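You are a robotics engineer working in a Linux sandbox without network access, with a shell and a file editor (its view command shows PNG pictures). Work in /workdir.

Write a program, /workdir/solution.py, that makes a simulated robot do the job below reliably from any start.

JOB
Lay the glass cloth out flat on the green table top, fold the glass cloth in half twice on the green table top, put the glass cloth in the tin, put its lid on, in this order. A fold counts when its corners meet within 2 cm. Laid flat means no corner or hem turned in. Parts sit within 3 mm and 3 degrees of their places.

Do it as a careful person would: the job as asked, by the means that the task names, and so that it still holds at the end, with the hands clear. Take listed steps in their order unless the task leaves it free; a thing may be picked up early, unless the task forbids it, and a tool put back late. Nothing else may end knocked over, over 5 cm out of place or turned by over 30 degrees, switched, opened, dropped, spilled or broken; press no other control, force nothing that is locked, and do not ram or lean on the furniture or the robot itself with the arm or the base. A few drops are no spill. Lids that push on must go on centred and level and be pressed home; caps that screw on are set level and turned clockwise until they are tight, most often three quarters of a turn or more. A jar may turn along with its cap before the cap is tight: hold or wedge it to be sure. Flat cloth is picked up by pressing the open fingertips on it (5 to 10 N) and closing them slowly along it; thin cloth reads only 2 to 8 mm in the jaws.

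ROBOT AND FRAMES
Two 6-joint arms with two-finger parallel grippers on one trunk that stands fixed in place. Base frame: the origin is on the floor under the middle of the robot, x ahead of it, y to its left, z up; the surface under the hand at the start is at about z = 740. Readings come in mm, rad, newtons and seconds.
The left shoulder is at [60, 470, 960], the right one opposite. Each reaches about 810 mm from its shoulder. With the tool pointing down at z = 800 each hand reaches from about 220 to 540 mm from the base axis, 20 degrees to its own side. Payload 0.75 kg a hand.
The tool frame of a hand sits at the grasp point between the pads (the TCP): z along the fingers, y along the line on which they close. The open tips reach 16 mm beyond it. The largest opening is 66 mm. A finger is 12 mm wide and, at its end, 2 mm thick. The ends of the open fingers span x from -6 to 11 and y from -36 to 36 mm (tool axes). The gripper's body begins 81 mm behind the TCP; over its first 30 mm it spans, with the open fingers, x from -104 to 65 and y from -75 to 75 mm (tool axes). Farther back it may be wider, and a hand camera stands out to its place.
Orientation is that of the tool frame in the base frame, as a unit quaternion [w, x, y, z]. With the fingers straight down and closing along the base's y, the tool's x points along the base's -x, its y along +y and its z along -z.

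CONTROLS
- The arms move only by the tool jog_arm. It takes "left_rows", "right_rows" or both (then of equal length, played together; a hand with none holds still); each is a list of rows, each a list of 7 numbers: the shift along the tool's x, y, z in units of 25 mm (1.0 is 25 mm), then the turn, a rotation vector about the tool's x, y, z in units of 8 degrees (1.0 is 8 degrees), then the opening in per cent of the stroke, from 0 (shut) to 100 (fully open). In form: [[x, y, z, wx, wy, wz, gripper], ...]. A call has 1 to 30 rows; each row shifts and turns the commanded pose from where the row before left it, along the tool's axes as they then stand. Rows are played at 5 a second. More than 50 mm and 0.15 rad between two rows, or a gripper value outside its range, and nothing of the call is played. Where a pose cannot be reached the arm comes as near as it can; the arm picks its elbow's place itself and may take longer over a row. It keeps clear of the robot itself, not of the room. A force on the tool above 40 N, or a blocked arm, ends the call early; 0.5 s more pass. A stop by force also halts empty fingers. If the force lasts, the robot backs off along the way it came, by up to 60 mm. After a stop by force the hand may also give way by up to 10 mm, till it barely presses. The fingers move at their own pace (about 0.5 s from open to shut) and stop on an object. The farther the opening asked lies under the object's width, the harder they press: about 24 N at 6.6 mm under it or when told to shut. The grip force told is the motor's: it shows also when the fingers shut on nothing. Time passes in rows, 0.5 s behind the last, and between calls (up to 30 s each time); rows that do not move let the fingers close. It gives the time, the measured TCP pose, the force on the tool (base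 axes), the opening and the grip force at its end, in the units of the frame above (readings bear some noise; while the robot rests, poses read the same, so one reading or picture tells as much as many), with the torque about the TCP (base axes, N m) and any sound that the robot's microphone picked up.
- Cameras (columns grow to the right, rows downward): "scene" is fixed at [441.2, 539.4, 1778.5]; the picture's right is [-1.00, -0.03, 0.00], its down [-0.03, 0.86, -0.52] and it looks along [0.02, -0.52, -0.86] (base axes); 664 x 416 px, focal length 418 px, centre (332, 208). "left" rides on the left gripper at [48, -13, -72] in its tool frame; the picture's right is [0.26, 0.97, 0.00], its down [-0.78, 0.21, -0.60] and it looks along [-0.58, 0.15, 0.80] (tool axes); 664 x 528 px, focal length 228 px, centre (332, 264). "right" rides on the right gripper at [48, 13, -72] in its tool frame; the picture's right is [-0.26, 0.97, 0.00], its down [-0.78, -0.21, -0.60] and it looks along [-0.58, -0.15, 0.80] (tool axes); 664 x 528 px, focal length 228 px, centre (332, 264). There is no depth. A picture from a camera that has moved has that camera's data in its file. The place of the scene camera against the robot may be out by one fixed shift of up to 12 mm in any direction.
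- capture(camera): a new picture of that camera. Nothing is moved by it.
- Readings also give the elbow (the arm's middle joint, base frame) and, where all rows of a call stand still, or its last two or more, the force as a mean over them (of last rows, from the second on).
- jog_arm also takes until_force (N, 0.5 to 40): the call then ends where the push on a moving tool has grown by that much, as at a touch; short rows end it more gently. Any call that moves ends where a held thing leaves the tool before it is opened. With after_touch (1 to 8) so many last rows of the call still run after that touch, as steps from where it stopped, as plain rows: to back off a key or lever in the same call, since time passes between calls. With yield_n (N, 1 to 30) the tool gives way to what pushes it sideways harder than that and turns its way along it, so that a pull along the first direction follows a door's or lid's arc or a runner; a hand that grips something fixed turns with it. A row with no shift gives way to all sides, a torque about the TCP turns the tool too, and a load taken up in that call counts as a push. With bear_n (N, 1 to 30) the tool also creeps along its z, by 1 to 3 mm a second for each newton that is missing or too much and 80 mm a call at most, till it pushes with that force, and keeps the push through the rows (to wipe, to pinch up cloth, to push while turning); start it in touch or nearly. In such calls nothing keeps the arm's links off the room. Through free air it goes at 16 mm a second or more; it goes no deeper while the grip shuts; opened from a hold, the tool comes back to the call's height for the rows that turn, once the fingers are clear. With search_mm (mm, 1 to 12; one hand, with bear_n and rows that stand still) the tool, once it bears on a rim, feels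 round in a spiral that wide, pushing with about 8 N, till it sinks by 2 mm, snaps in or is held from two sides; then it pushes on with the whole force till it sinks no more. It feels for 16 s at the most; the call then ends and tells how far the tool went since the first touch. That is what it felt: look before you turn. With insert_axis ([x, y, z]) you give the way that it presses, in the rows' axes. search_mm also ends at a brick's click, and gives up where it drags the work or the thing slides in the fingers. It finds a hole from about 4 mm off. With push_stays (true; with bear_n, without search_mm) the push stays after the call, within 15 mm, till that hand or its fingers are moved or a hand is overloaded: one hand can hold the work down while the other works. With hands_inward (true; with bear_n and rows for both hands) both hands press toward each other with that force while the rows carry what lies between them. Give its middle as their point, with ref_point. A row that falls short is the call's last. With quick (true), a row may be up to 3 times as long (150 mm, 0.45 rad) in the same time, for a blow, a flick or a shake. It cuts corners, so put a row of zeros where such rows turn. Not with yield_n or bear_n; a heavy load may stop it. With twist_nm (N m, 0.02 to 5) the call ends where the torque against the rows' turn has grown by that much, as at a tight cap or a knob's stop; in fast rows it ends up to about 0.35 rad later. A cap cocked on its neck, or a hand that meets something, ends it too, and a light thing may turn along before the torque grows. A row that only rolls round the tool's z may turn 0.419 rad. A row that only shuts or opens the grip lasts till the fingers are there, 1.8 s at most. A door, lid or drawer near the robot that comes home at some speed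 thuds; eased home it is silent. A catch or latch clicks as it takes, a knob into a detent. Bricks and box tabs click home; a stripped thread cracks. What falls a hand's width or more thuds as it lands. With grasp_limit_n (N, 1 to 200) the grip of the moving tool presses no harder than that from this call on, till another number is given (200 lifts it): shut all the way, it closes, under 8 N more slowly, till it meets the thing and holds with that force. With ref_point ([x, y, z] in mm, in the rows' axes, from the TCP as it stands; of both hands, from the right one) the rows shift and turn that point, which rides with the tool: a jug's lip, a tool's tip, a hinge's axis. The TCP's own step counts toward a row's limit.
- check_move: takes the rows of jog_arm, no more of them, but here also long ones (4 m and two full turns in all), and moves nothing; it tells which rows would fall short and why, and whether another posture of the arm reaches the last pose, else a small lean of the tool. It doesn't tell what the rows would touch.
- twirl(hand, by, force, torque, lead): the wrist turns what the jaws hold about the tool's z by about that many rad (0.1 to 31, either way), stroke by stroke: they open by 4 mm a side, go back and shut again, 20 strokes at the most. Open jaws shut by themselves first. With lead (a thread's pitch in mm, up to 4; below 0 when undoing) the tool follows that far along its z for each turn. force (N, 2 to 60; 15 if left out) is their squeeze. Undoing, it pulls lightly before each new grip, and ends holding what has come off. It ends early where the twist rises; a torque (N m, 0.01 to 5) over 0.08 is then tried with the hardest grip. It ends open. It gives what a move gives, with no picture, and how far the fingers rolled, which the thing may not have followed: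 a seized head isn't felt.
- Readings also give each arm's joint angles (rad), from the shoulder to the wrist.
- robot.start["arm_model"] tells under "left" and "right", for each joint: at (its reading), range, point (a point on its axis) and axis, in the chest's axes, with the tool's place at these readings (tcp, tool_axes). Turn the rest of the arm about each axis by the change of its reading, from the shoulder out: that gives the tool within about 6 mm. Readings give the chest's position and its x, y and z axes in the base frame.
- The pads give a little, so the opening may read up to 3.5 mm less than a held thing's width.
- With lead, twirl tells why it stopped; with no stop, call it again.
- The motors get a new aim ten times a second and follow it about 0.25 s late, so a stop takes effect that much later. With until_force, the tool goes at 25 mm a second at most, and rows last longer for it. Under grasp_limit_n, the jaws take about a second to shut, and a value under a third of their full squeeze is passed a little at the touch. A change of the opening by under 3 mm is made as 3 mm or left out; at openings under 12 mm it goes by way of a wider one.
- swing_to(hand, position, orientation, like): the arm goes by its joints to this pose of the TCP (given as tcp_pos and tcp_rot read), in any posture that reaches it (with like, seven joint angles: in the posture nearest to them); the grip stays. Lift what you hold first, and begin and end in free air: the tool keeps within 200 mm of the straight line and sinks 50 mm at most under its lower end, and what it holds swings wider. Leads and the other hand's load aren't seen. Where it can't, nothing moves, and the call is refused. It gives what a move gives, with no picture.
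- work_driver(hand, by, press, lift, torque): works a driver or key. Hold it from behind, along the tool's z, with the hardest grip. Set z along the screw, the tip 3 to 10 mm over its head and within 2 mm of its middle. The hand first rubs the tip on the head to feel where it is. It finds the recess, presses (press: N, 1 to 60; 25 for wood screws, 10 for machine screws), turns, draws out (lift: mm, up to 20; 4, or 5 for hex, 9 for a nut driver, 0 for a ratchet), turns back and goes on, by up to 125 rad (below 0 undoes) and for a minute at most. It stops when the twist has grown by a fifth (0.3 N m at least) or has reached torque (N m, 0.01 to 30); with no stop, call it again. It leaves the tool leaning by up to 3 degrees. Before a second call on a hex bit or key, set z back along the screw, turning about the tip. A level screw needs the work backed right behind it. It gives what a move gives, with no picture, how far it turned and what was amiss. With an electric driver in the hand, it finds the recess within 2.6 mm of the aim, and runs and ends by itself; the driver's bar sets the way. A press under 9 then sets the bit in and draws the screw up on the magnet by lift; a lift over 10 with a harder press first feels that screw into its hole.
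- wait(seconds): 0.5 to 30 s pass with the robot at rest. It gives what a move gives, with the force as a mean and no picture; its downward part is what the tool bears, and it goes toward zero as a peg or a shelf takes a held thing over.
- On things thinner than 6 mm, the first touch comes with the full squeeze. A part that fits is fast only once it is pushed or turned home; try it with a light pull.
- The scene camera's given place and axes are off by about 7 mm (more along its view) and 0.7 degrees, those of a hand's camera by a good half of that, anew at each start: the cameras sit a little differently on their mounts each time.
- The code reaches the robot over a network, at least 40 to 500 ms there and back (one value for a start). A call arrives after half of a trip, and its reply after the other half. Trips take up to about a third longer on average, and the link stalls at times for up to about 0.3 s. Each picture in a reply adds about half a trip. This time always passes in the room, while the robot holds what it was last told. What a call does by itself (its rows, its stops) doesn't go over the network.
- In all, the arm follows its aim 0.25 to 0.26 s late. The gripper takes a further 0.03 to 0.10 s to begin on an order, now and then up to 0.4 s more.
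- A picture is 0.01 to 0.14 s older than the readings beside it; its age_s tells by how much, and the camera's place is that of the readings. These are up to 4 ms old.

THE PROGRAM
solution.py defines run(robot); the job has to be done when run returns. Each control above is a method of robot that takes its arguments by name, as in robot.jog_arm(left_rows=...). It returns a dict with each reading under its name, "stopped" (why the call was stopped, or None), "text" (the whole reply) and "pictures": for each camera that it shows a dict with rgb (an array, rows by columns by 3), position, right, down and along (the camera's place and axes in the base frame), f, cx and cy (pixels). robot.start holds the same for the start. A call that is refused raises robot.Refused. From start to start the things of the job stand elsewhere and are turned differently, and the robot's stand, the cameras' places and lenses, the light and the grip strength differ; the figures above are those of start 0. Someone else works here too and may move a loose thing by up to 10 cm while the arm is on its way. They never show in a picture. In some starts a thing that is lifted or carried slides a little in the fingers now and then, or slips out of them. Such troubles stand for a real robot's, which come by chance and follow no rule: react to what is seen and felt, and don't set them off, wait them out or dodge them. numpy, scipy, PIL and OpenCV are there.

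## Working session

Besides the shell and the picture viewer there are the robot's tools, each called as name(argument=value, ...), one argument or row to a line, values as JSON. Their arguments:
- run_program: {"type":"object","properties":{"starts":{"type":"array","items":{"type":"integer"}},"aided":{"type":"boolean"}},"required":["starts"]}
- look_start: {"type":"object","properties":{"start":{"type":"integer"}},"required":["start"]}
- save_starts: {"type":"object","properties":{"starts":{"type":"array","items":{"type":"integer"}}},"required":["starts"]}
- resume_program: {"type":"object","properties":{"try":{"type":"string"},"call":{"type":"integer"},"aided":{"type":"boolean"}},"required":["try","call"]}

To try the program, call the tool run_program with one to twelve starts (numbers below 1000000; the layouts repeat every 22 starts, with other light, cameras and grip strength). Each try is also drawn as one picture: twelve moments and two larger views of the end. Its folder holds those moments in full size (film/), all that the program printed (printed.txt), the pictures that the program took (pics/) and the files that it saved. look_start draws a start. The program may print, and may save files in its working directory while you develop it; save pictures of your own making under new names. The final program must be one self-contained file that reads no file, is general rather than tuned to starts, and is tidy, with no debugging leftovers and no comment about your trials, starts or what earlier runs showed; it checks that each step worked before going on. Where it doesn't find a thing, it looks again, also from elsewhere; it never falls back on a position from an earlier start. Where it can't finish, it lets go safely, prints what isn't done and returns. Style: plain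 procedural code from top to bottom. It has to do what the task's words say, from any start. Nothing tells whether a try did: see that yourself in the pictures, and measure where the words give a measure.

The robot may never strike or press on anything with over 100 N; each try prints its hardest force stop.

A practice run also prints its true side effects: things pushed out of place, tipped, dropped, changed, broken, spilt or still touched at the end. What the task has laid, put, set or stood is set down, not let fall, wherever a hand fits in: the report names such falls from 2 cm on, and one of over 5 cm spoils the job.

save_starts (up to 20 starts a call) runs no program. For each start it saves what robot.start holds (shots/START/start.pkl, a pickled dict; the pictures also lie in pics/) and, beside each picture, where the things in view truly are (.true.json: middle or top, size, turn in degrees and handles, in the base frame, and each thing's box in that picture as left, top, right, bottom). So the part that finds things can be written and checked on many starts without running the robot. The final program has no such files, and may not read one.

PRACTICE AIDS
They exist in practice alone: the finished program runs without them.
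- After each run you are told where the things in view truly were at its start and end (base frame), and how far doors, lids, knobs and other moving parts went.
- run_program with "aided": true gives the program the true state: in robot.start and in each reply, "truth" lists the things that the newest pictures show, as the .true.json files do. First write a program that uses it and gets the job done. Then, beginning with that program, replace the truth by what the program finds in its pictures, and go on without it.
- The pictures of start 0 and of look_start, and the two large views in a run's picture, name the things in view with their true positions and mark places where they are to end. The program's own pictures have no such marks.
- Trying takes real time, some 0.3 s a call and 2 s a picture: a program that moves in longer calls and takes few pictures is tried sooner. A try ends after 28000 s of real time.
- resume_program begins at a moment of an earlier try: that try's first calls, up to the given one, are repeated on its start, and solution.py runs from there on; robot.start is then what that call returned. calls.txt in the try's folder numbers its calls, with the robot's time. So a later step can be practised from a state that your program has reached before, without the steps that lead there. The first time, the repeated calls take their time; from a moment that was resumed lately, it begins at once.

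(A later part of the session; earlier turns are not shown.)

```bash
cd /workdir; cat dev/parts/p1*
```

```text
"""Lay the glass cloth flat, fold it twice, put it in the tin and put the lid on.

Lengths are in mm and angles in degrees; places are in the base frame. The pose
of a hand is the point between its fingertips together with the tool's axes.
"""
import cv2
import numpy as np
from scipy.ndimage import gaussian_filter1d, map_coordinates
from scipy.optimize import least_squares
from scipy.spatial.transform import Rotation

HANDS = ("left", "right")
SIDE = {"left": 1.0, "right": -1.0}
OTHER = {"left": "right", "right": "left"}
UP = np.array([0.0, 0.0, 1.0])

# The arms and their grippers.
UPPER_ARM, FOREARM, WRIST_TO_TCP = 305.9, 300.0, 200.0
STROKE = 66.0
TIP = np.array([4.0, 0.0, 16.0])
GRIPPER_HULL = np.array([[x, s * y, z] for s in (1, -1) for x, y, z in (
    (56, 27, -64), (68, 27, -80), (20, 75, -81), (-20, 75, -81),
    (-104, 25, -81), (-132, 25, -105), (18, 45, -40), (-18, 45, -40))], float)
FINGER_HULL = np.array([[4, y, z] for y in (-16, 16) for z in (16, -24)], float)
GRIPPER_BALLS = np.array([
    (0, 0, -5, 20), (0, 22, -50, 20), (0, -22, -50, 20), (58, 0, -76, 32), (-50, 0, -118, 20),
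    (-102, 0, -116, 33), (0, 0, -130, 38), (0, 0, -165, 40), (0, 0, -200, 45),
    *((0, y, -95, 22) for y in (-60, -30, 0, 30, 60))], float)
BALL_RADII = np.r_[GRIPPER_BALLS[:, 3], np.full(5, 48.0)]
STAND_FRONT, STAND_TOP = 184.0, 865.0

# The things of the job.
TABLE = 740.0
CLOTH = 346.0
TIN_HALF, TIN_RIM = 112.7, 790.0
LID_HALF, LID_PLATE, KNOB_TOP, KNOB_WIDTH = 114.0, 751.0, 774.0, 24.0

state = {}


class Unfinished(Exception):
    """A step of the job cannot be done."""


# ---------------------------------------------------------------- geometry

def unit(v):
    return np.asarray(v, float) / (np.linalg.norm(v, axis=-1, keepdims=True) + 1e-9)


def dot(a, b):
    return (a * b).sum(axis=-1)


def distance(a, b):
    return np.linalg.norm(np.subtract(a, b), axis=-1)


def at(xy, z):
    return np.array([xy[0], xy[1], z], float)


def direction(angle):
    return np.array([np.cos(np.radians(angle)), np.sin(np.radians(angle))])


def bearing(v):
    return np.degrees(np.arctan2(v[1], v[0]))


def wrapped(angle, period=360.0):
    return (angle + period / 2) % period - period / 2


def about_z(angle):
    return Rotation.from_euler("z", angle, degrees=True).as_matrix()


def tool_axes(heading, tilt=0.0, roll=0.0):
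    """Fingers down, leaning by tilt toward heading and closing across it; roll leans them sideways."""
    angles = np.stack(np.broadcast_arrays(heading, roll, np.negative(tilt)), axis=-1)
    return Rotation.from_euler("ZXY", angles, degrees=True).as_matrix() @ np.diag([-1.0, 1.0, -1.0])


def heading_of(axes):
    return bearing(axes[:, 1]) - 90


def angle_between(axes, other):
    return np.degrees(np.arccos(np.clip(((axes * other).sum(axis=(-1, -2)) - 1) / 2, -1, 1)))


# ---------------------------------------------------------------- arm model

def azimuth(hand, place):
    return bearing(np.asarray(place)[:2] - state["shoulder"][hand][:2])


def joint_lines(hand, tcp, axes):
    """Axis and a point on it for each of the six joints, from the shoulder out."""
    shoulder, fingers = state["shoulder"][hand], axes[..., 2]
    wrist = tcp - WRIST_TO_TCP * fingers
    arm = wrist - shoulder
    out, span = unit(arm * [1, 1, 0]), np.linalg.norm(arm, axis=-1)
    cosine = (span ** 2 + UPPER_ARM ** 2 - FOREARM ** 2) / (2 * span * UPPER_ARM)
    rise = (np.arctan2(arm[..., 2], dot(arm, out)) + np.arccos(np.minimum(cosine, 1.0)))[..., None]
    elbow = shoulder + UPPER_ARM * (np.cos(rise) * out + np.sin(rise) * UP)
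    forearm, across = unit(wrist - elbow), np.cross(UP, out)
    return [(UP, shoulder), (across, shoulder), (across, elbow), (forearm, wrist),
            (unit(np.cross(forearm, fingers)), wrist), (fingers, wrist)]


def wrist_roll(hand, tip, axes):
    bend = joint_lines(hand, tip - axes @ TIP, axes)[4][0]
    return np.degrees(np.arctan2(dot(bend, axes[..., 0]), dot(bend, axes[..., 1])))


def within_reach(hand, tip, axes, margin=0.0):
    lines = joint_lines(hand, tip - axes @ TIP, axes)
    (_, shoulder), (across, _), (_, elbow), (forearm, wrist), (bend, _), (fingers, _) = lines
    return ((distance(wrist, shoulder) < 586 - margin) & (elbow[..., 2] > shoulder[2] + 60)
            & (dot(forearm, fingers) > -0.5) & (dot(forearm, fingers) < 0.975)
            & (dot(bend, across) > 0.25) & (np.abs(wrist_roll(hand, tip, axes)) < 150))


def misalignment(lines, offsets):
    """Rigid motion of the tool that results from offsets of the joint readings."""
    turn, shift = np.eye(3), np.zeros(3)
    for (axis, point), offset in list(zip(lines, offsets))[::-1]:
        step = cv2.Rodrigues(np.radians(offset) * axis)[0]
        turn, shift = step @ turn, step @ (shift - point) + point
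    return turn, shift


def read_pose(hand):
    w, x, y, z = state["readings"][hand + "_tcp_rot"]
    return (np.array(state["readings"][hand + "_tcp_pos"], float),
            Rotation.from_quat([x, y, z, w]).as_matrix())


def corrected(hand, tcp, axes):
    turn, shift = misalignment(joint_lines(hand, tcp, axes), state["offsets"][hand])
    return turn @ (tcp + axes @ TIP) + shift, turn @ axes


def pose_of(hand):
    """Where the fingertips truly are."""
    return corrected(hand, *read_pose(hand))


def aim_of(hand):
    """Where the fingertips were last sent."""
    return corrected(hand, *state["aim"][hand])


def as_read(hand, tip, axes):
    """The readings at which the fingertips truly have this pose."""
    tcp, read = tip - axes @ TIP, axes
    for _ in range(4):
        turn, shift = misalignment(joint_lines(hand, tcp, read), state["offsets"][hand])
        tcp, read = turn.T @ (tip - axes @ TIP - shift), turn.T @ axes
    return tcp, read


def turn_between(hand, start, end):
    """The turn from one pose to another (in tool axes) that does not pass the wrist's stop."""
    turn = Rotation.from_matrix(start[1].T @ end[1]).as_rotvec()
    (base, roll), (last_base, last_roll) = (
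        (azimuth(hand, tip), wrapped(heading_of(axes) - azimuth(hand, tip)))
        for tip, axes in (start[:2], end[:2]))
    if abs(wrapped(last_base - base) + last_roll - roll) > 180:
        turn -= 2 * np.pi * unit(turn)
    return turn


def on_gripper(tip, axes, points):
    """Where points given in the tool's frame are."""
    return tip + (points - TIP) @ np.swapaxes(axes, -1, -2)


def clear_of_things(tip, axes):
    """Whether the gripper stays off the table, the stand and the tin's walls."""
    body, fingers = on_gripper(tip, axes, GRIPPER_HULL), on_gripper(tip, axes, FINGER_HULL)
    blocked = (body[..., 2] < TABLE + 20) | (body[..., 0] < STAND_FRONT) & (body[..., 2] < STAND_TOP)
    blocked = blocked.any(axis=-1)
    for points, inside in ((body, 0), (fingers, TIN_HALF - 12)) if "tin" in state else ():
        off_centre = square_distance(points[..., :2], state["tin"])
        blocked |= ((off_centre > inside) & (off_centre < TIN_HALF + 12)
                    & (points[..., 2] < TIN_RIM + 10)).any(axis=-1)
    return ~blocked


def square_distance(points, place):
    """Half the side of the square about place (x, y, yaw) on which each point lies."""
    return np.abs((points - place[:2]) @ about_z(place[2])[:2, :2]).max(axis=-1)


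def least_tilt(hand, tip, heading, low=0, high=45, margin=0.0):
    """The most upright tilt with which the hand gets there, or None."""
    for tilt in range(low, high + 1, 3):
        axes = tool_axes(heading, tilt)
        if within_reach(hand, tip, axes, margin):
            return tilt if clear_of_things(tip, axes) else None
    return None


def arm_balls(hand, tip, axes):
    """The centres of balls with BALL_RADII that cover the gripper and the forearm."""
    (_, elbow), (_, wrist) = joint_lines(hand, tip - axes @ TIP, axes)[2:4]
    return np.concatenate([on_gripper(tip, axes, GRIPPER_BALLS[:, :3]),
                           np.linspace(wrist, elbow, 6, axis=-2)[..., 1:, :]], axis=-2)


def gap_between(one, other):
    """The free space between two arms given as balls; one may be a stack of them."""
    return (distance(one[..., None, :], other) - BALL_RADII[:, None] - BALL_RADII).min(axis=(-1, -2))


def postures(hand, tip, candidates, costs, margin=0.0):
    """Those of the candidate axes with which a hand can be at tip and their costs, cheapest first."""
    usable = within_reach(hand, tip, candidates, margin) & clear_of_things(tip, candidates)
    order = np.flatnonzero(usable & np.isfinite(costs))
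    order = order[np.argsort(costs[order])][:500]
    return candidates[order], costs[order]


def keep_apart(tips, ways):
    """The cheapest postures in which the hands don't touch, as (axes by hand, cost), or None."""
    if not all(len(costs) for _, costs in ways.values()):
        return None
    if len(ways) == 1:
        (hand, (candidates, costs)), = ways.items()
        return {hand: candidates[0]}, costs[0]
    (left, left_costs), (right, right_costs) = ways["left"], ways["right"]
    left_balls = arm_balls("left", tips["left"], left)
    best, least = None, np.inf
    for axes, cost, balls in zip(right, right_costs, arm_balls("right", tips["right"], right)):
        count = np.searchsorted(left_costs, least - cost)
        if count == 0:
            break
        gaps = gap_between(left_balls[:count], balls)
        totals = np.where(gaps > 20, cost + left_costs[:count] + 1.5 * np.maximum(40 - gaps, 0), np.inf)
        if totals.min() < least:
            best, least = {"left": left[np.argmin(totals)], "right": axes}, totals.min()
    return best and (best, least)


# ---------------------------------------------------------------- moving

def grip_width(hand):
    return state["readings"][hand + "_grip_width"]


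def follow(paths, speed=240.0, rest=0, **options):
    """Take hands through their waypoints (tip, axes, opening); None keeps a value.

    The hands' paths have equally many waypoints and are played together.
    Returns False if the motion was stopped early.
    """
    rows = {hand: [] for hand in paths}
    for waypoints in zip(*paths.values()):
        legs, count = {}, 1
        for hand, (tip, axes, opening) in zip(paths, waypoints):
            last_tip, last_axes = aim_of(hand)
            goal = as_read(hand, last_tip if tip is None else np.asarray(tip, float),
                           last_axes if axes is None else axes)
            start = state["aim"][hand]
            shift = goal[0] - start[0]
            turn = turn_between(hand, start, goal)
            count = max(count, int(np.linalg.norm(shift) / (speed / 5)) + 1,
                        int(np.degrees(np.linalg.norm(turn)) / 8.4) + 1)
            legs[hand] = (start[1], shift, turn)
            state["aim"][hand] = goal
            if opening is not None:
                state["opening"][hand] = min(100.0, 100.0 * opening / STROKE)
        for hand, (axes, shift, turn) in legs.items():
            for _ in range(count):
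                row = [*(axes.T @ shift / count / 25), *(np.degrees(turn) / count / 8)]
                rows[hand].append([float(v) for v in row + [state["opening"][hand]]])
                axes = axes @ cv2.Rodrigues(turn / count)[0]
    for hand in rows:
        rows[hand] += [[0.0] * 6 + [float(state["opening"][hand])]] * rest
    arrived = True
    for first in range(0, len(next(iter(rows.values()))), 30):
        batch = {hand + "_rows": rows[hand][first:first + 30] for hand in rows}
        reply = state["readings"] = state["robot"].jog_arm(**batch, **options)
        arrived = not reply["stopped"] and "out of reach" not in reply["text"]
        if not arrived:
            break
    if not arrived or any(distance(read_pose(hand)[0], state["aim"][hand][0]) > 45 for hand in paths):
        note("LOST", reply["stopped"], [(h, read_pose(h)[0], state["aim"][h][0]) for h in paths], [l for l in reply["text"].split("\n") if not l.startswith(("left_", "right_", "chest", "time", "truth"))][:3])  #D
        lose_aim(paths)
        arrived = False
    trace(paths)  #D
    return arrived


def lose_aim(hands):
    """After a motion that ended early, all that is known of the hands' aims is where they are."""
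    for hand in hands:
        state["aim"][hand] = read_pose(hand)
        state["adrift"].add(hand)


def regain_aim(hand):
    """Send a hand in free air to its aim outright, so that later steps start from a known pose."""
    tcp, axes = state["aim"][hand]
    try:
        state["readings"] = state["robot"].swing_to(
            hand=hand, position=tcp.tolist(), like=list(state["readings"][hand + "_joint angles"]),
            orientation=np.roll(Rotation.from_matrix(axes).as_quat(), 1).tolist())
        state["adrift"].discard(hand)
    except state["robot"].Refused as refusal:
        note("REFUSED", refusal)  #D
        pass


def move(goals, speed=240.0, rest=0, **options):
    return follow({hand: [goal] for hand, goal in goals.items()}, speed, rest, **options)


def set_grip(hands, opening):
    """Open or shut the fingers; if a stop halts them on the way, they are told again."""
    return any(move({hand: (None, None, opening) for hand in hands}, rest=2) for _ in range(3))


def home_in(goals, tolerance=1.5, tries=3):
    """Bring resting fingertips onto their goals, which friction and weight hold them off.

    A goal without a height leaves the height as it is.
    """
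    for _ in range(tries):
        steps = {}
        for hand, goal in goals.items():
            miss = np.zeros(3)
            miss[:len(goal)] = goal - pose_of(hand)[0][:len(goal)]
            if np.linalg.norm(miss) > tolerance:
                steps[hand] = (aim_of(hand)[0] + miss, None, None)
        if not steps or not move(steps, speed=100):
            break


def parking(hand):
    """A pose back over the stand, out of the scene camera's view of the table."""
    return np.array([150.0, SIDE[hand] * 200, 930.0]), tool_axes(-SIDE[hand] * 70), STROKE


def drawn_in(hand, tip, axes):
    """The tip, or if the arm can't stretch so far, a point that much nearer the shoulder."""
    inward = at(unit(state["shoulder"][hand][:2] - tip[:2]), 0)
    return next((tip + step * inward for step in range(0, 90, 10)
                 if within_reach(hand, tip + step * inward, axes)), tip)


def route(hand, start, goal, height):
    """Waypoints from one pose to another by way of that height."""
    far = distance(goal[0][:2], start[0][:2]) > 60
    rise, over = (drawn_in(hand, at(tip, max(tip[2], height)), axes) if far else tip
                  for tip, axes in (start[:2], goal[:2]))
    return [(rise, start[1], None), (over, *goal[1:]), goal]


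def crowding(stages, height):
    """How badly the arms get in each other's way if they go to these goals in turn."""
    poses, total = {hand: aim_of(hand) for hand in HANDS}, 0.0
    for goals in stages:
        paths = {hand: route(hand, poses[hand], goals[hand], height) for hand in goals}
        for leg in range(3):
            ends = dict(poses, **{hand: paths[hand][leg][:2] for hand in goals})
            for share in np.linspace(0.125, 1, 8):
                balls = []
                for hand in HANDS:
                    (tip, axes), end = poses[hand], ends[hand][0]
                    turn = cv2.Rodrigues(share * turn_between(hand, poses[hand], ends[hand]))[0]
                    balls.append(arm_balls(hand, tip + share * (end - tip), axes @ turn))
                total += max(14 - gap_between(*balls), 0)
            poses = ends
    return total


def travel(goals, height=880.0):
    """Go to poses (tip, axes, opening), one hand after the other if they would meet."""
    choices = [[goals]]
    for hand in goals:
        other = OTHER[hand]
        in_turn = [{hand: goals[hand]}] + ([{other: goals[other]}] if other in goals else [])
        choices += [in_turn, [{other: parking(other)}] + in_turn]
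    if crowding(choices[0], height) > 0:
        choices.sort(key=lambda stages: crowding(stages, height) + 3 * len(stages))
        note("crowded", [(len(s), crowding(s, height)) for s in choices])  #D
    for stage in choices[0]:
        if not any(follow({hand: route(hand, aim_of(hand), goal, height + extra)
                           for hand, goal in stage.items()}) for extra in (0, 30)):
            return False
        for hand in state["adrift"] & set(stage):
            regain_aim(hand)
    return True


def park(hands):
    return travel({hand: parking(hand) for hand in hands}, height=920.0)
```

```bash
cd /workdir; cat dev/parts/p2* dev/parts/p3* dev/parts/p4*
```

```text
# ---------------------------------------------------------------- pictures

def colour_classes(shot):
    """Sort the pixels into green table, blue tinware and white or red cloth."""
    smooth = cv2.GaussianBlur(shot["rgb"].astype(np.float32), (0, 0), 0.7)
    log = np.log(smooth + 6)
    green = log[..., 1] - (log[..., 0] + log[..., 2]) / 2
    blue = log[..., 2] - log[..., 0]
    table = (green > 0.14) & (smooth[..., 1] > 70)
    if shot["camera"] not in state["table colour"] or table.mean() > 0.2:
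        state["table colour"][shot["camera"]] = [
            np.median(channel[table]) for channel in (green, blue, smooth[..., 1])]
    green0, blue0, light = state["table colour"][shot["camera"]]
    shot["smooth"], shot["light"] = smooth, light
    shot["green"] = (green > green0 - 0.11) & (smooth[..., 1] > 0.2 * light)
    shot["blue"] = ~shot["green"] & (blue > blue0 + 0.14) & (smooth[..., 2] > 0.12 * light)
    shot["white"] = ~shot["green"] & (blue < blue0 + 0.06) & (smooth.max(axis=2) > 0.55 * light)


def prepare(camera, picture):
    shot = {"camera": camera, "rgb": picture["rgb"], "f": picture["f"],
            "centre": np.array([picture["cx"], picture["cy"]], float),
            "position": np.array(picture["position"], float),
            "axes": np.array([picture[k] for k in ("right", "down", "along")], float).T}
    colour_classes(shot)
    if camera in HANDS:
        shot["tcp"], shot["tool"] = read_pose(camera)
        shot["lines"] = joint_lines(camera, shot["tcp"], shot["tool"])
        if grip_width(camera) > 60:
            measure_mount(shot)
    return shot


def snap(camera):
    reply = state["robot"].capture(camera=camera)
    record(camera, reply)  #D
    return prepare(camera, reply["pictures"][camera])


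def camera_pose(shot):
    """The calibrated place and axes of the camera that took the picture."""
    camera = shot["camera"]
    offsets = state["offsets"][camera]
    if camera == "scene":
        turn = cv2.Rodrigues(np.radians(offsets[3:]))[0]
        return shot["position"] + offsets[:3], turn @ shot["axes"]
    turn, shift = misalignment(shot["lines"], offsets)
    position = shot["position"] + shot["tool"] @ state["mount"][camera]
    return turn @ position + shift, turn @ shot["axes"]


def project(shot, points, camera=None):
    position, axes = camera or camera_pose(shot)
    seen = (points - position) @ axes
    return seen[..., :2] / np.maximum(seen[..., 2:], 1.0) * shot["f"] + shot["centre"]


def on_plane(shot, pixels, z):
    """Where the rays through these pixels meet the level plane at height z."""
    position, axes = camera_pose(shot)
    flat = (np.atleast_2d(pixels) - shot["centre"]) / shot["f"]
    rays = np.c_[flat, np.ones(len(flat))] @ axes.T
    return position[:2] + rays[:, :2] * (z - position[2]) / np.minimum(rays[:, 2:], -0.05)


def measure_mount(shot):
    """Learn how the camera sits on its hand from the open fingertips in the picture."""
    hand = shot["camera"]
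    half = grip_width(hand) / 2 + 0.5
    tips = shot["tcp"] + np.array([[8.6, half, 16.7], [8.6, -half, 16.7]]) @ shot["tool"].T

    def seen_with(mount):
        return project(shot, tips, (shot["position"] + shot["tool"] @ mount, shot["axes"]))

    nominal, found = seen_with(np.zeros(3)), []
    for pixel, opposite in zip(nominal, nominal[::-1]):
        left, top = (pixel - 32).astype(int)
        window = shot["smooth"][top:top + 65, left:left + 65].max(axis=2)
        dark, bright = np.percentile(window, [6, 65])
        if dark > 0.6 * bright:
            return
        rows, cols = np.nonzero(largest_blob(window < (dark + bright) / 2))
        end = np.argmax(0.6 * np.sign(opposite[0] - pixel[0]) * cols - rows)
        if min(cols[end], rows[end], 64 - cols[end]) < 3:
            return
        found.append([left + cols[end] + 0.5, top + rows[end] + 0.5])
    fit = least_squares(lambda mount: (seen_with(mount) - found).ravel(), np.zeros(3))
    if np.abs(fit.fun).max() < 2 and np.linalg.norm(fit.x) < 14:
        state["mounts seen"][hand].append(fit.x)
        state["mount"][hand] = np.median(state["mounts seen"][hand], axis=0)


def largest_blob(mask):
    count, labels, stats, _ = cv2.connectedComponentsWithStats(mask.astype(np.uint8))
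    return labels == 1 + np.argmax(stats[1:, 4]) if count > 1 else mask


def outlines(mask):
    found, _ = cv2.findContours(mask.astype(np.uint8), cv2.RETR_EXTERNAL, cv2.CHAIN_APPROX_NONE)
    return sorted((c[:, 0] for c in found), key=cv2.contourArea, reverse=True)


def viewpoint(hand, target, standoff, heading=None, low=0):
    """A pose from which the hand's camera sees the target clear of the fingers."""
    headings = [azimuth(hand, target)] if heading is None else [heading, azimuth(hand, target)]
    for heading in headings:
        for tilt in range(low, 66, 3):
            axes = tool_axes(heading, tilt)
            lens = target - standoff * axes @ unit([-0.085, 0.0, 1.0])
            tip = lens + axes @ (TIP - [48.0, 0.0, -72.0])
            if within_reach(hand, tip, axes):
                return tip, axes, STROKE
    raise Unfinished("a place is too far off to look at")


# ---------------------------------------------------------------- tin and lid

def solid(kind, place, lift=0.0):
    """Corners of the tin or of the lid's plate, standing at place (x, y, yaw)."""
    if kind == "tin":
        quarter, levels = [(TIN_HALF - 4.5, TIN_HALF), (TIN_HALF, TIN_HALF - 4.5)], (TABLE, TIN_RIM)
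    else:
        quarter, levels = [(LID_HALF, LID_HALF)], (LID_PLATE - 2, LID_PLATE + 0.5)
    corners = np.array([[sx * x, sy * y, z + lift] for x, y in quarter
                        for sx in (1, -1) for sy in (1, -1) for z in levels])
    return corners @ about_z(place[2]).T + at(place, 0)


def hull_distance(corners, pixels):
    """Signed distance of each pixel from the convex outline of the corners."""
    hull = corners[cv2.convexHull(corners.astype(np.float32), returnPoints=False)[:, 0]]
    sides = np.roll(hull, -1, axis=0) - hull
    normals = np.c_[sides[:, 1], -sides[:, 0]] / np.linalg.norm(sides, axis=1)[:, None]
    return (pixels @ normals.T - (normals * hull).sum(axis=1)).max(axis=1)


def blue_edge(shot, outline):
    """The parts of a blue blob's outline that border on the table, to a fraction of a pixel."""
    along = np.roll(outline, -4, axis=0) - np.roll(outline, 4, axis=0)
    normals = np.c_[-along[:, 1], along[:, 0]] / (np.linalg.norm(along, axis=1)[:, None] + 1e-9)
    probes = outline[:, None] + np.arange(-3, 4.1, 0.5)[:, None] * normals[:, None]
    rows, cols = probes[..., 1], probes[..., 0]
    blueness = shot["smooth"][..., 2] - shot["smooth"][..., 1]
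    profile = map_coordinates(blueness, [rows, cols], order=1, mode="nearest")
    inner, outer = profile[:, :2].mean(axis=1), profile[:, -2:].mean(axis=1)
    on_table = map_coordinates(shot["green"].astype(np.uint8), [rows[:, -1], cols[:, -1]], order=0)
    share = np.clip((profile - outer[:, None]) / (inner - outer + 1e-6)[:, None], 0, 1)
    edge = outline + (share.sum(axis=1) * 0.5 - 3.25)[:, None] * normals + 0.5
    return edge[(on_table > 0) & (inner - outer > 15)]


def shows_knob(shot, place):
    """Whether there is something dark where the knob of a lid at this place would be."""
    def brightness(radius, heights):
        probes = np.array([at(place[:2] + radius * direction(angle), z)
                           for angle in range(0, 360, 30) for z in heights])
        return map_coordinates(shot["smooth"][..., 2], project(shot, probes).T[::-1] - 0.5, order=1)

    note("knob", shot["camera"], place, np.percentile(brightness(6, (756, 764, 772)), 30) / np.median(brightness(45, [751])))  #D
    return np.percentile(brightness(6, (756, 764, 772)), 30) < 0.8 * np.median(brightness(45, [751]))


def find(shot, kind, near=None):
    """Fit the tin or the lid to the picture. Returns (place, edge pixels) or None."""
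    top = TIN_RIM if kind == "tin" else LID_PLATE
    blobs = [c for c in outlines(shot["blue"]) if cv2.contourArea(c) > 150]
    edges = np.vstack([np.zeros((0, 2))] + [blue_edge(shot, c) for c in blobs])
    best = None
    for blob in blobs[:4]:
        spread = on_plane(shot, blob, top).astype(np.float32)
        middle, size, yaw = cv2.minAreaRect(spread)
        starts = [np.array([*middle, yaw])] if 120 < max(size) < 400 else []
        if near is not None and np.median(square_distance(spread, near)) < 170:
            starts.append(np.array(near, float))
        for place in starts:
            for reach in (190, 165):
                edge = edges[square_distance(on_plane(shot, edges, top), place) < reach]
                if len(edge) < 60:
                    break
                edge = edge[::len(edge) // 150 + 1]
                fit = least_squares(lambda p: hull_distance(project(shot, solid(kind, p)), edge),
                                    place, loss="soft_l1", f_scale=0.5)
                place = fit.x
            else:
                scale = np.linalg.norm(camera_pose(shot)[0] - at(place, top)) / shot["f"]
                misfit = np.percentile(np.abs(fit.fun), 70) * scale
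                local = (on_plane(shot, edge, top) - place[:2]) @ about_z(place[2])[:2, :2]
                sure = 0.1 < np.mean(np.abs(local[:, 0]) > np.abs(local[:, 1])) < 0.9
                if near is None:
                    likely = shows_knob(shot, place) == (kind == "lid")
                else:
                    likely = np.linalg.norm(place[:2] - near[:2]) < 150
                if sure and likely and misfit < 18 and (best is None or misfit < best[0]):
                    best = (misfit, place, edge[np.abs(fit.fun) * scale < 3 * misfit + 3])
    note("find", shot["camera"], kind, best and best[:2], best and len(best[2]))  #D
    return best and best[1:]


def calibrate():
    """Fit the scene camera's pose and the joints' offsets to all sightings of tin and lid.

    A sighting is a thing at rest with its edges in pictures from several cameras.
    """
    sightings, cameras = state["sightings"], ("scene",) + HANDS
    spread = np.array([7, 7, 8, 0.45, 0.45, 0.45] + [1.5, 0.6, 0.6, 3.5, 2.5, 4.0] * 2)
    working = {}
    for hand in HANDS:
        tcp = at(state["shoulder"][hand][:2] + 500 * direction(-SIDE[hand] * 40), TABLE + 20)
        working[hand] = tcp, joint_lines(hand, tcp, tool_axes(0))

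    def misfits(values):
        state["offsets"].update(zip(cameras, values[:18].reshape(3, 6)))
        terms = [0.3 * values[:18] / spread]
        for hand, (tcp, lines) in working.items():
            turn, shift = misalignment(lines, state["offsets"][hand])
            terms.append(0.3 * (turn @ tcp + shift - tcp) / 4.0)
        for sighting, place in zip(sightings, values[18:].reshape(-1, 3)):
            sighting["place"] = place
            for shot, edge in sighting["views"]:
                error = hull_distance(project(shot, solid(sighting["kind"], place)), edge)
                terms.append(error / (1 + error ** 2) ** 0.25 * np.sqrt(25 / len(edge)))
        return np.concatenate(terms)

    first = np.concatenate([state["offsets"][c] for c in cameras] + [s["place"] for s in sightings])
    fit = least_squares(misfits, first, max_nfev=25)
    misfits(fit.x)
    note("calibrated", state["offsets"], state["mount"], [s["place"] for s in sightings], fit.cost)  #D


def find_table(shot):
    """The green top's extent: least and greatest x and y."""
    green = cv2.morphologyEx(shot["green"].astype(np.uint8), cv2.MORPH_OPEN, np.ones((5, 5)))
    rim = on_plane(shot, outlines(green)[0] + 0.5, TABLE)
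    return np.percentile(rim, [3, 97], axis=0)


# ---------------------------------------------------------------- seeing the cloth

def table_view(shots, centre, half, cell, z=TABLE + 2):
    """A plan of the table about centre, each cell from the picture that sees it best.

    It holds the cloth's outline in steps of 1 mm, counter-clockwise, and for each
    point of it whether bare table is seen beside it.
    """
    steps = np.arange(-half, half + cell / 2, cell)
    grid = np.dstack(np.meshgrid(centre[0] + steps, centre[1] + steps, [z]))
    best, share = np.zeros((2,) + grid.shape[:2])
    picture = np.zeros(grid.shape, np.uint8)  #D
    for shot in shots:
        pixels = (project(shot, grid) - 0.5).astype(np.float32)
        tinware = cv2.morphologyEx(shot["blue"].astype(np.uint8), cv2.MORPH_OPEN, np.ones((7, 7)))
        masks = shot["white"], shot["green"] | (tinware > 0)
        known = cv2.morphologyEx((masks[0] | masks[1]).astype(np.uint8), cv2.MORPH_OPEN, np.ones((3, 3)))
        white, green = (cv2.remap((mask * known).astype(np.float32), pixels, None, cv2.INTER_LINEAR)
                        for mask in masks)
        ray = camera_pose(shot)[0] - grid
        merit = (white + green > 0.8) * ray[..., 2] ** 2 / np.linalg.norm(ray, axis=2) ** 3
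        picture[(merit > best) | (best == 0)] = cv2.remap(shot["rgb"], pixels, None, cv2.INTER_LINEAR)[(merit > best) | (best == 0)]  #D
        share = np.where(merit > best, white / (white + green + 1e-6), share)
        best = np.maximum(best, merit)
    on_top = np.all((grid[..., :2] > state["top"][0] + 4) & (grid[..., :2] < state["top"][1] + 3), axis=2)
    view = {"origin": grid[0, 0, :2], "cell": cell, "known": (best > 0) & on_top, "outline": None}
    view["rgb"] = picture  #D
    cloth = (view["known"] & (share > 0.5)).astype(np.uint8)
    bare = (view["known"] & (share <= 0.5)).astype(np.uint8)
    size = 2 * int(1 + 4 / cell) + 1
    cloth = cv2.morphologyEx(cloth, cv2.MORPH_CLOSE, np.ones((size, size))) & (1 - bare)
    blobs = outlines(cloth)
    if not blobs or cv2.contourArea(blobs[0]) * cell ** 2 < 400:
        return view
    ring = blobs[0][::-1]
    seen = cv2.dilate(bare, np.ones((size + 4, size + 4)))[ring[:, 1], ring[:, 0]]
    ring = gaussian_filter1d(view["origin"] + cell * ring, 0.8, axis=0, mode="wrap")
    arc = np.r_[0, np.cumsum(np.linalg.norm(np.diff(ring, axis=0), axis=1))]
    even = np.arange(0.0, arc[-1])
    view["outline"] = np.c_[np.interp(even, arc, ring[:, 0]), np.interp(even, arc, ring[:, 1])]
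    view["seen"] = np.interp(even, arc, seen) > 0.5
    moments = cv2.moments(view["outline"].astype(np.float32))
    view["area"] = moments["m00"]
    view["centre"] = np.array([moments["m10"], moments["m01"]]) / moments["m00"]
    return view


def opening_angles(outline, span):
    """The inner angle at each point of an outline, between the points span mm either side."""
    ahead = np.roll(outline, -span, axis=0) - outline
    behind = np.roll(outline, span, axis=0) - outline
    angles = (bearing(behind.T) - bearing(ahead.T)) % 360
    return angles, bearing(ahead.T) + angles / 2


def corners_of(view, widest=150):
    """The pointed places of the cloth's outline."""
    outline = view["outline"]
    if outline is None:
        return []
    fine, _ = opening_angles(outline, 14)
    middle, inward = opening_angles(outline, 30)
    coarse, _ = opening_angles(outline, 60)
    pointed = (fine + middle) / 2
    corners = []
    for index in np.argsort(pointed):
        if pointed[index] > widest:
            break
        around = np.arange(index - 22, index + 23) % len(outline)
        if pointed[index] <= pointed[around].min() and view["seen"][around[10:-10]].mean() > 0.8:
            corners.append({"place": outline[index], "inward": inward[index], "index": index,
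                            "angles": np.array([fine[index], middle[index], coarse[index]])})
    return corners


# ---------------------------------------------------------------- the lid

def locate(kind):
    """The rough place of the tin or lid: from the scene camera, else from the hands."""
    found = find(snap("scene"), kind)
    if not found:
        park(HANDS)
        found = find(snap("scene"), kind)
    for hand in HANDS:
        for y in (350, 150, -50):
            if not found:
                park([OTHER[hand]])
                travel({hand: viewpoint(hand, np.array([450.0, SIDE[hand] * y, TABLE]), 480)})
                found = find(snap(hand), kind)
    if not found:
        raise Unfinished("the %s is nowhere to be seen" % kind)
    return found[0]


def sight(kind, place, cameras):
    """Measure a thing with several cameras at once and calibrate them against it.

    Returns its place, or None if the first camera does not see it.
    """
    views = []
    for camera in cameras:
        shot = snap(camera)
        found = find(shot, kind, place)
        if found:
            views.append((shot, found[1]))
            place = found[0] if camera == cameras[0] else place
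        elif camera == cameras[0]:
            return None
    state["sightings"].append({"kind": kind, "place": place, "views": views})
    calibrate()
    true_thing("tin" if kind == "tin" else "tin lid")  #D
    return state["sightings"][-1]["place"]


def measure_lid(hand, place):
    """Look at the lid from above with one hand and from the side with the other."""
    for _ in range(3):
        target = at(place, LID_PLATE)
        travel({hand: viewpoint(hand, target, 400),
                OTHER[hand]: viewpoint(OTHER[hand], target, 560, low=39)})
        seen = sight("lid", place, (hand, OTHER[hand], "scene"))
        if seen is not None:
            return seen
        place = locate("lid")
    raise Unfinished("the lid cannot be measured")


def measure_tin(place):
    for _ in range(3):
        travel({"right": viewpoint("right", at(place, TIN_RIM), 380)})
        seen = sight("tin", place, ("right",))
        if seen is not None and np.linalg.norm(seen[:2] - place[:2]) < 45:
            state["tin"] = seen
            return
        place = locate("tin") if seen is None else seen
    raise Unfinished("the tin cannot be measured")


def holds_knob(hand):
    return abs(grip_width(hand) - KNOB_WIDTH) < 4.5


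def take_knob(hand, place):
    """Grip the lid by its knob. Returns where the lid lay."""
    for _ in range(5):
        heading = azimuth(hand, place)
        tilt = least_tilt(hand, at(place, KNOB_TOP), heading, margin=12)
        if tilt is None:
            raise Unfinished("the lid is out of reach")
        axes = tool_axes(heading, tilt)
        travel({hand: (at(place, KNOB_TOP + 75), axes, STROKE)})
        found = find(snap(hand), "lid", place)
        true_thing("tin lid")  #D
        if not found or np.linalg.norm(found[0][:2] - place[:2]) > 25:
            place = found[0] if found else locate("lid")
            continue
        place = found[0]
        tip = at(place, KNOB_TOP - 9) + 8 * axes[:, 2]
        move({hand: (tip + 8 * UP, axes, STROKE)}, speed=150)
        home_in({hand: tip}, tolerance=2.0)
        set_grip([hand], 0)
        if holds_knob(hand):
            return place
        set_grip([hand], STROKE)
        move({hand: (tip + 90 * UP, axes, STROKE)})
    raise Unfinished("the lid's knob cannot be gripped")


def lid_carried_to(hand, place, goals):
    """The hand's pose that puts the gripped lid on the first goal (x, y, yaw) within reach."""
    tip, axes = pose_of(hand)
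    axes = aim_of(hand)[1]
    for goal in goals:
        turns = wrapped(goal[2] - place[2], 90) + np.array([0, -90, 90])
        wanted = azimuth(hand, goal) - bearing(-axes[:, 0])
        for turn in sorted(turns, key=lambda t: abs(wrapped(t - wanted))):
            end = at(goal, 0) + about_z(turn) @ (tip - at(place, 0)), about_z(turn) @ axes
            if within_reach(hand, *end) and within_reach(hand, end[0] + 30 * UP, end[1]):
                return end
    raise Unfinished("there is no place for the lid within reach")


def shift_lid(hand, place, goals):
    """Move the lid over the table to one of the goals, low enough not to fall."""
    for _ in range(4):
        place = take_knob(hand, place)
        tip, axes = lid_carried_to(hand, place, goals)
        follow({hand: [(aim_of(hand)[0] + 28 * UP, None, None), (tip + 24 * UP, axes, None)]}, speed=150)
        carried = holds_knob(hand)
        if carried:
            move({hand: (tip - 7 * UP, axes, None)}, speed=60)
        set_grip([hand], STROKE)
        move({hand: (tip + 95 * UP, axes, STROKE)})
        found = find(snap(hand), "lid", at(tip, goals[0][2]))
        true_thing("tin lid")  #D
        place = found[0] if found else locate("lid")
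        if np.linalg.norm(place[:2] - tip[:2]) < 25 and abs(wrapped(place[2] - goals[0][2], 90)) < 12:
            return place
    raise Unfinished("the lid cannot be moved")


def beside_tin():
    """The y at which the free part of the table begins."""
    return solid("tin", state["tin"])[:, 1].max()


def make_room():
    """Find the things, choose where the cloth is to lie and put the lid aside."""
    park(HANDS)
    lid, tin = locate("lid"), locate("tin")
    lid = measure_lid("left", lid)
    measure_tin(tin)
    state["top"] = find_table(snap("scene"))
    side = state["top"][1, 1] - LID_HALF - 6
    nearest = beside_tin() + CLOTH / 2 + 28
    state["middle"] = max(nearest, min(0.0, side - LID_HALF - CLOTH / 2 - 42))
    note("top", state["top"], "middle", state["middle"])  #D
    y = min(side, state["middle"] + CLOTH / 2 + LID_HALF + 130)
    if solid("lid", lid)[:, 1].min() < max(state["middle"], 50) + CLOTH / 2 + 60:
        lid = shift_lid("left", lid, [np.array([x, y, 0.0]) for x in (590, 570, 550, 530, 490)])
    state["lid"] = lid
```

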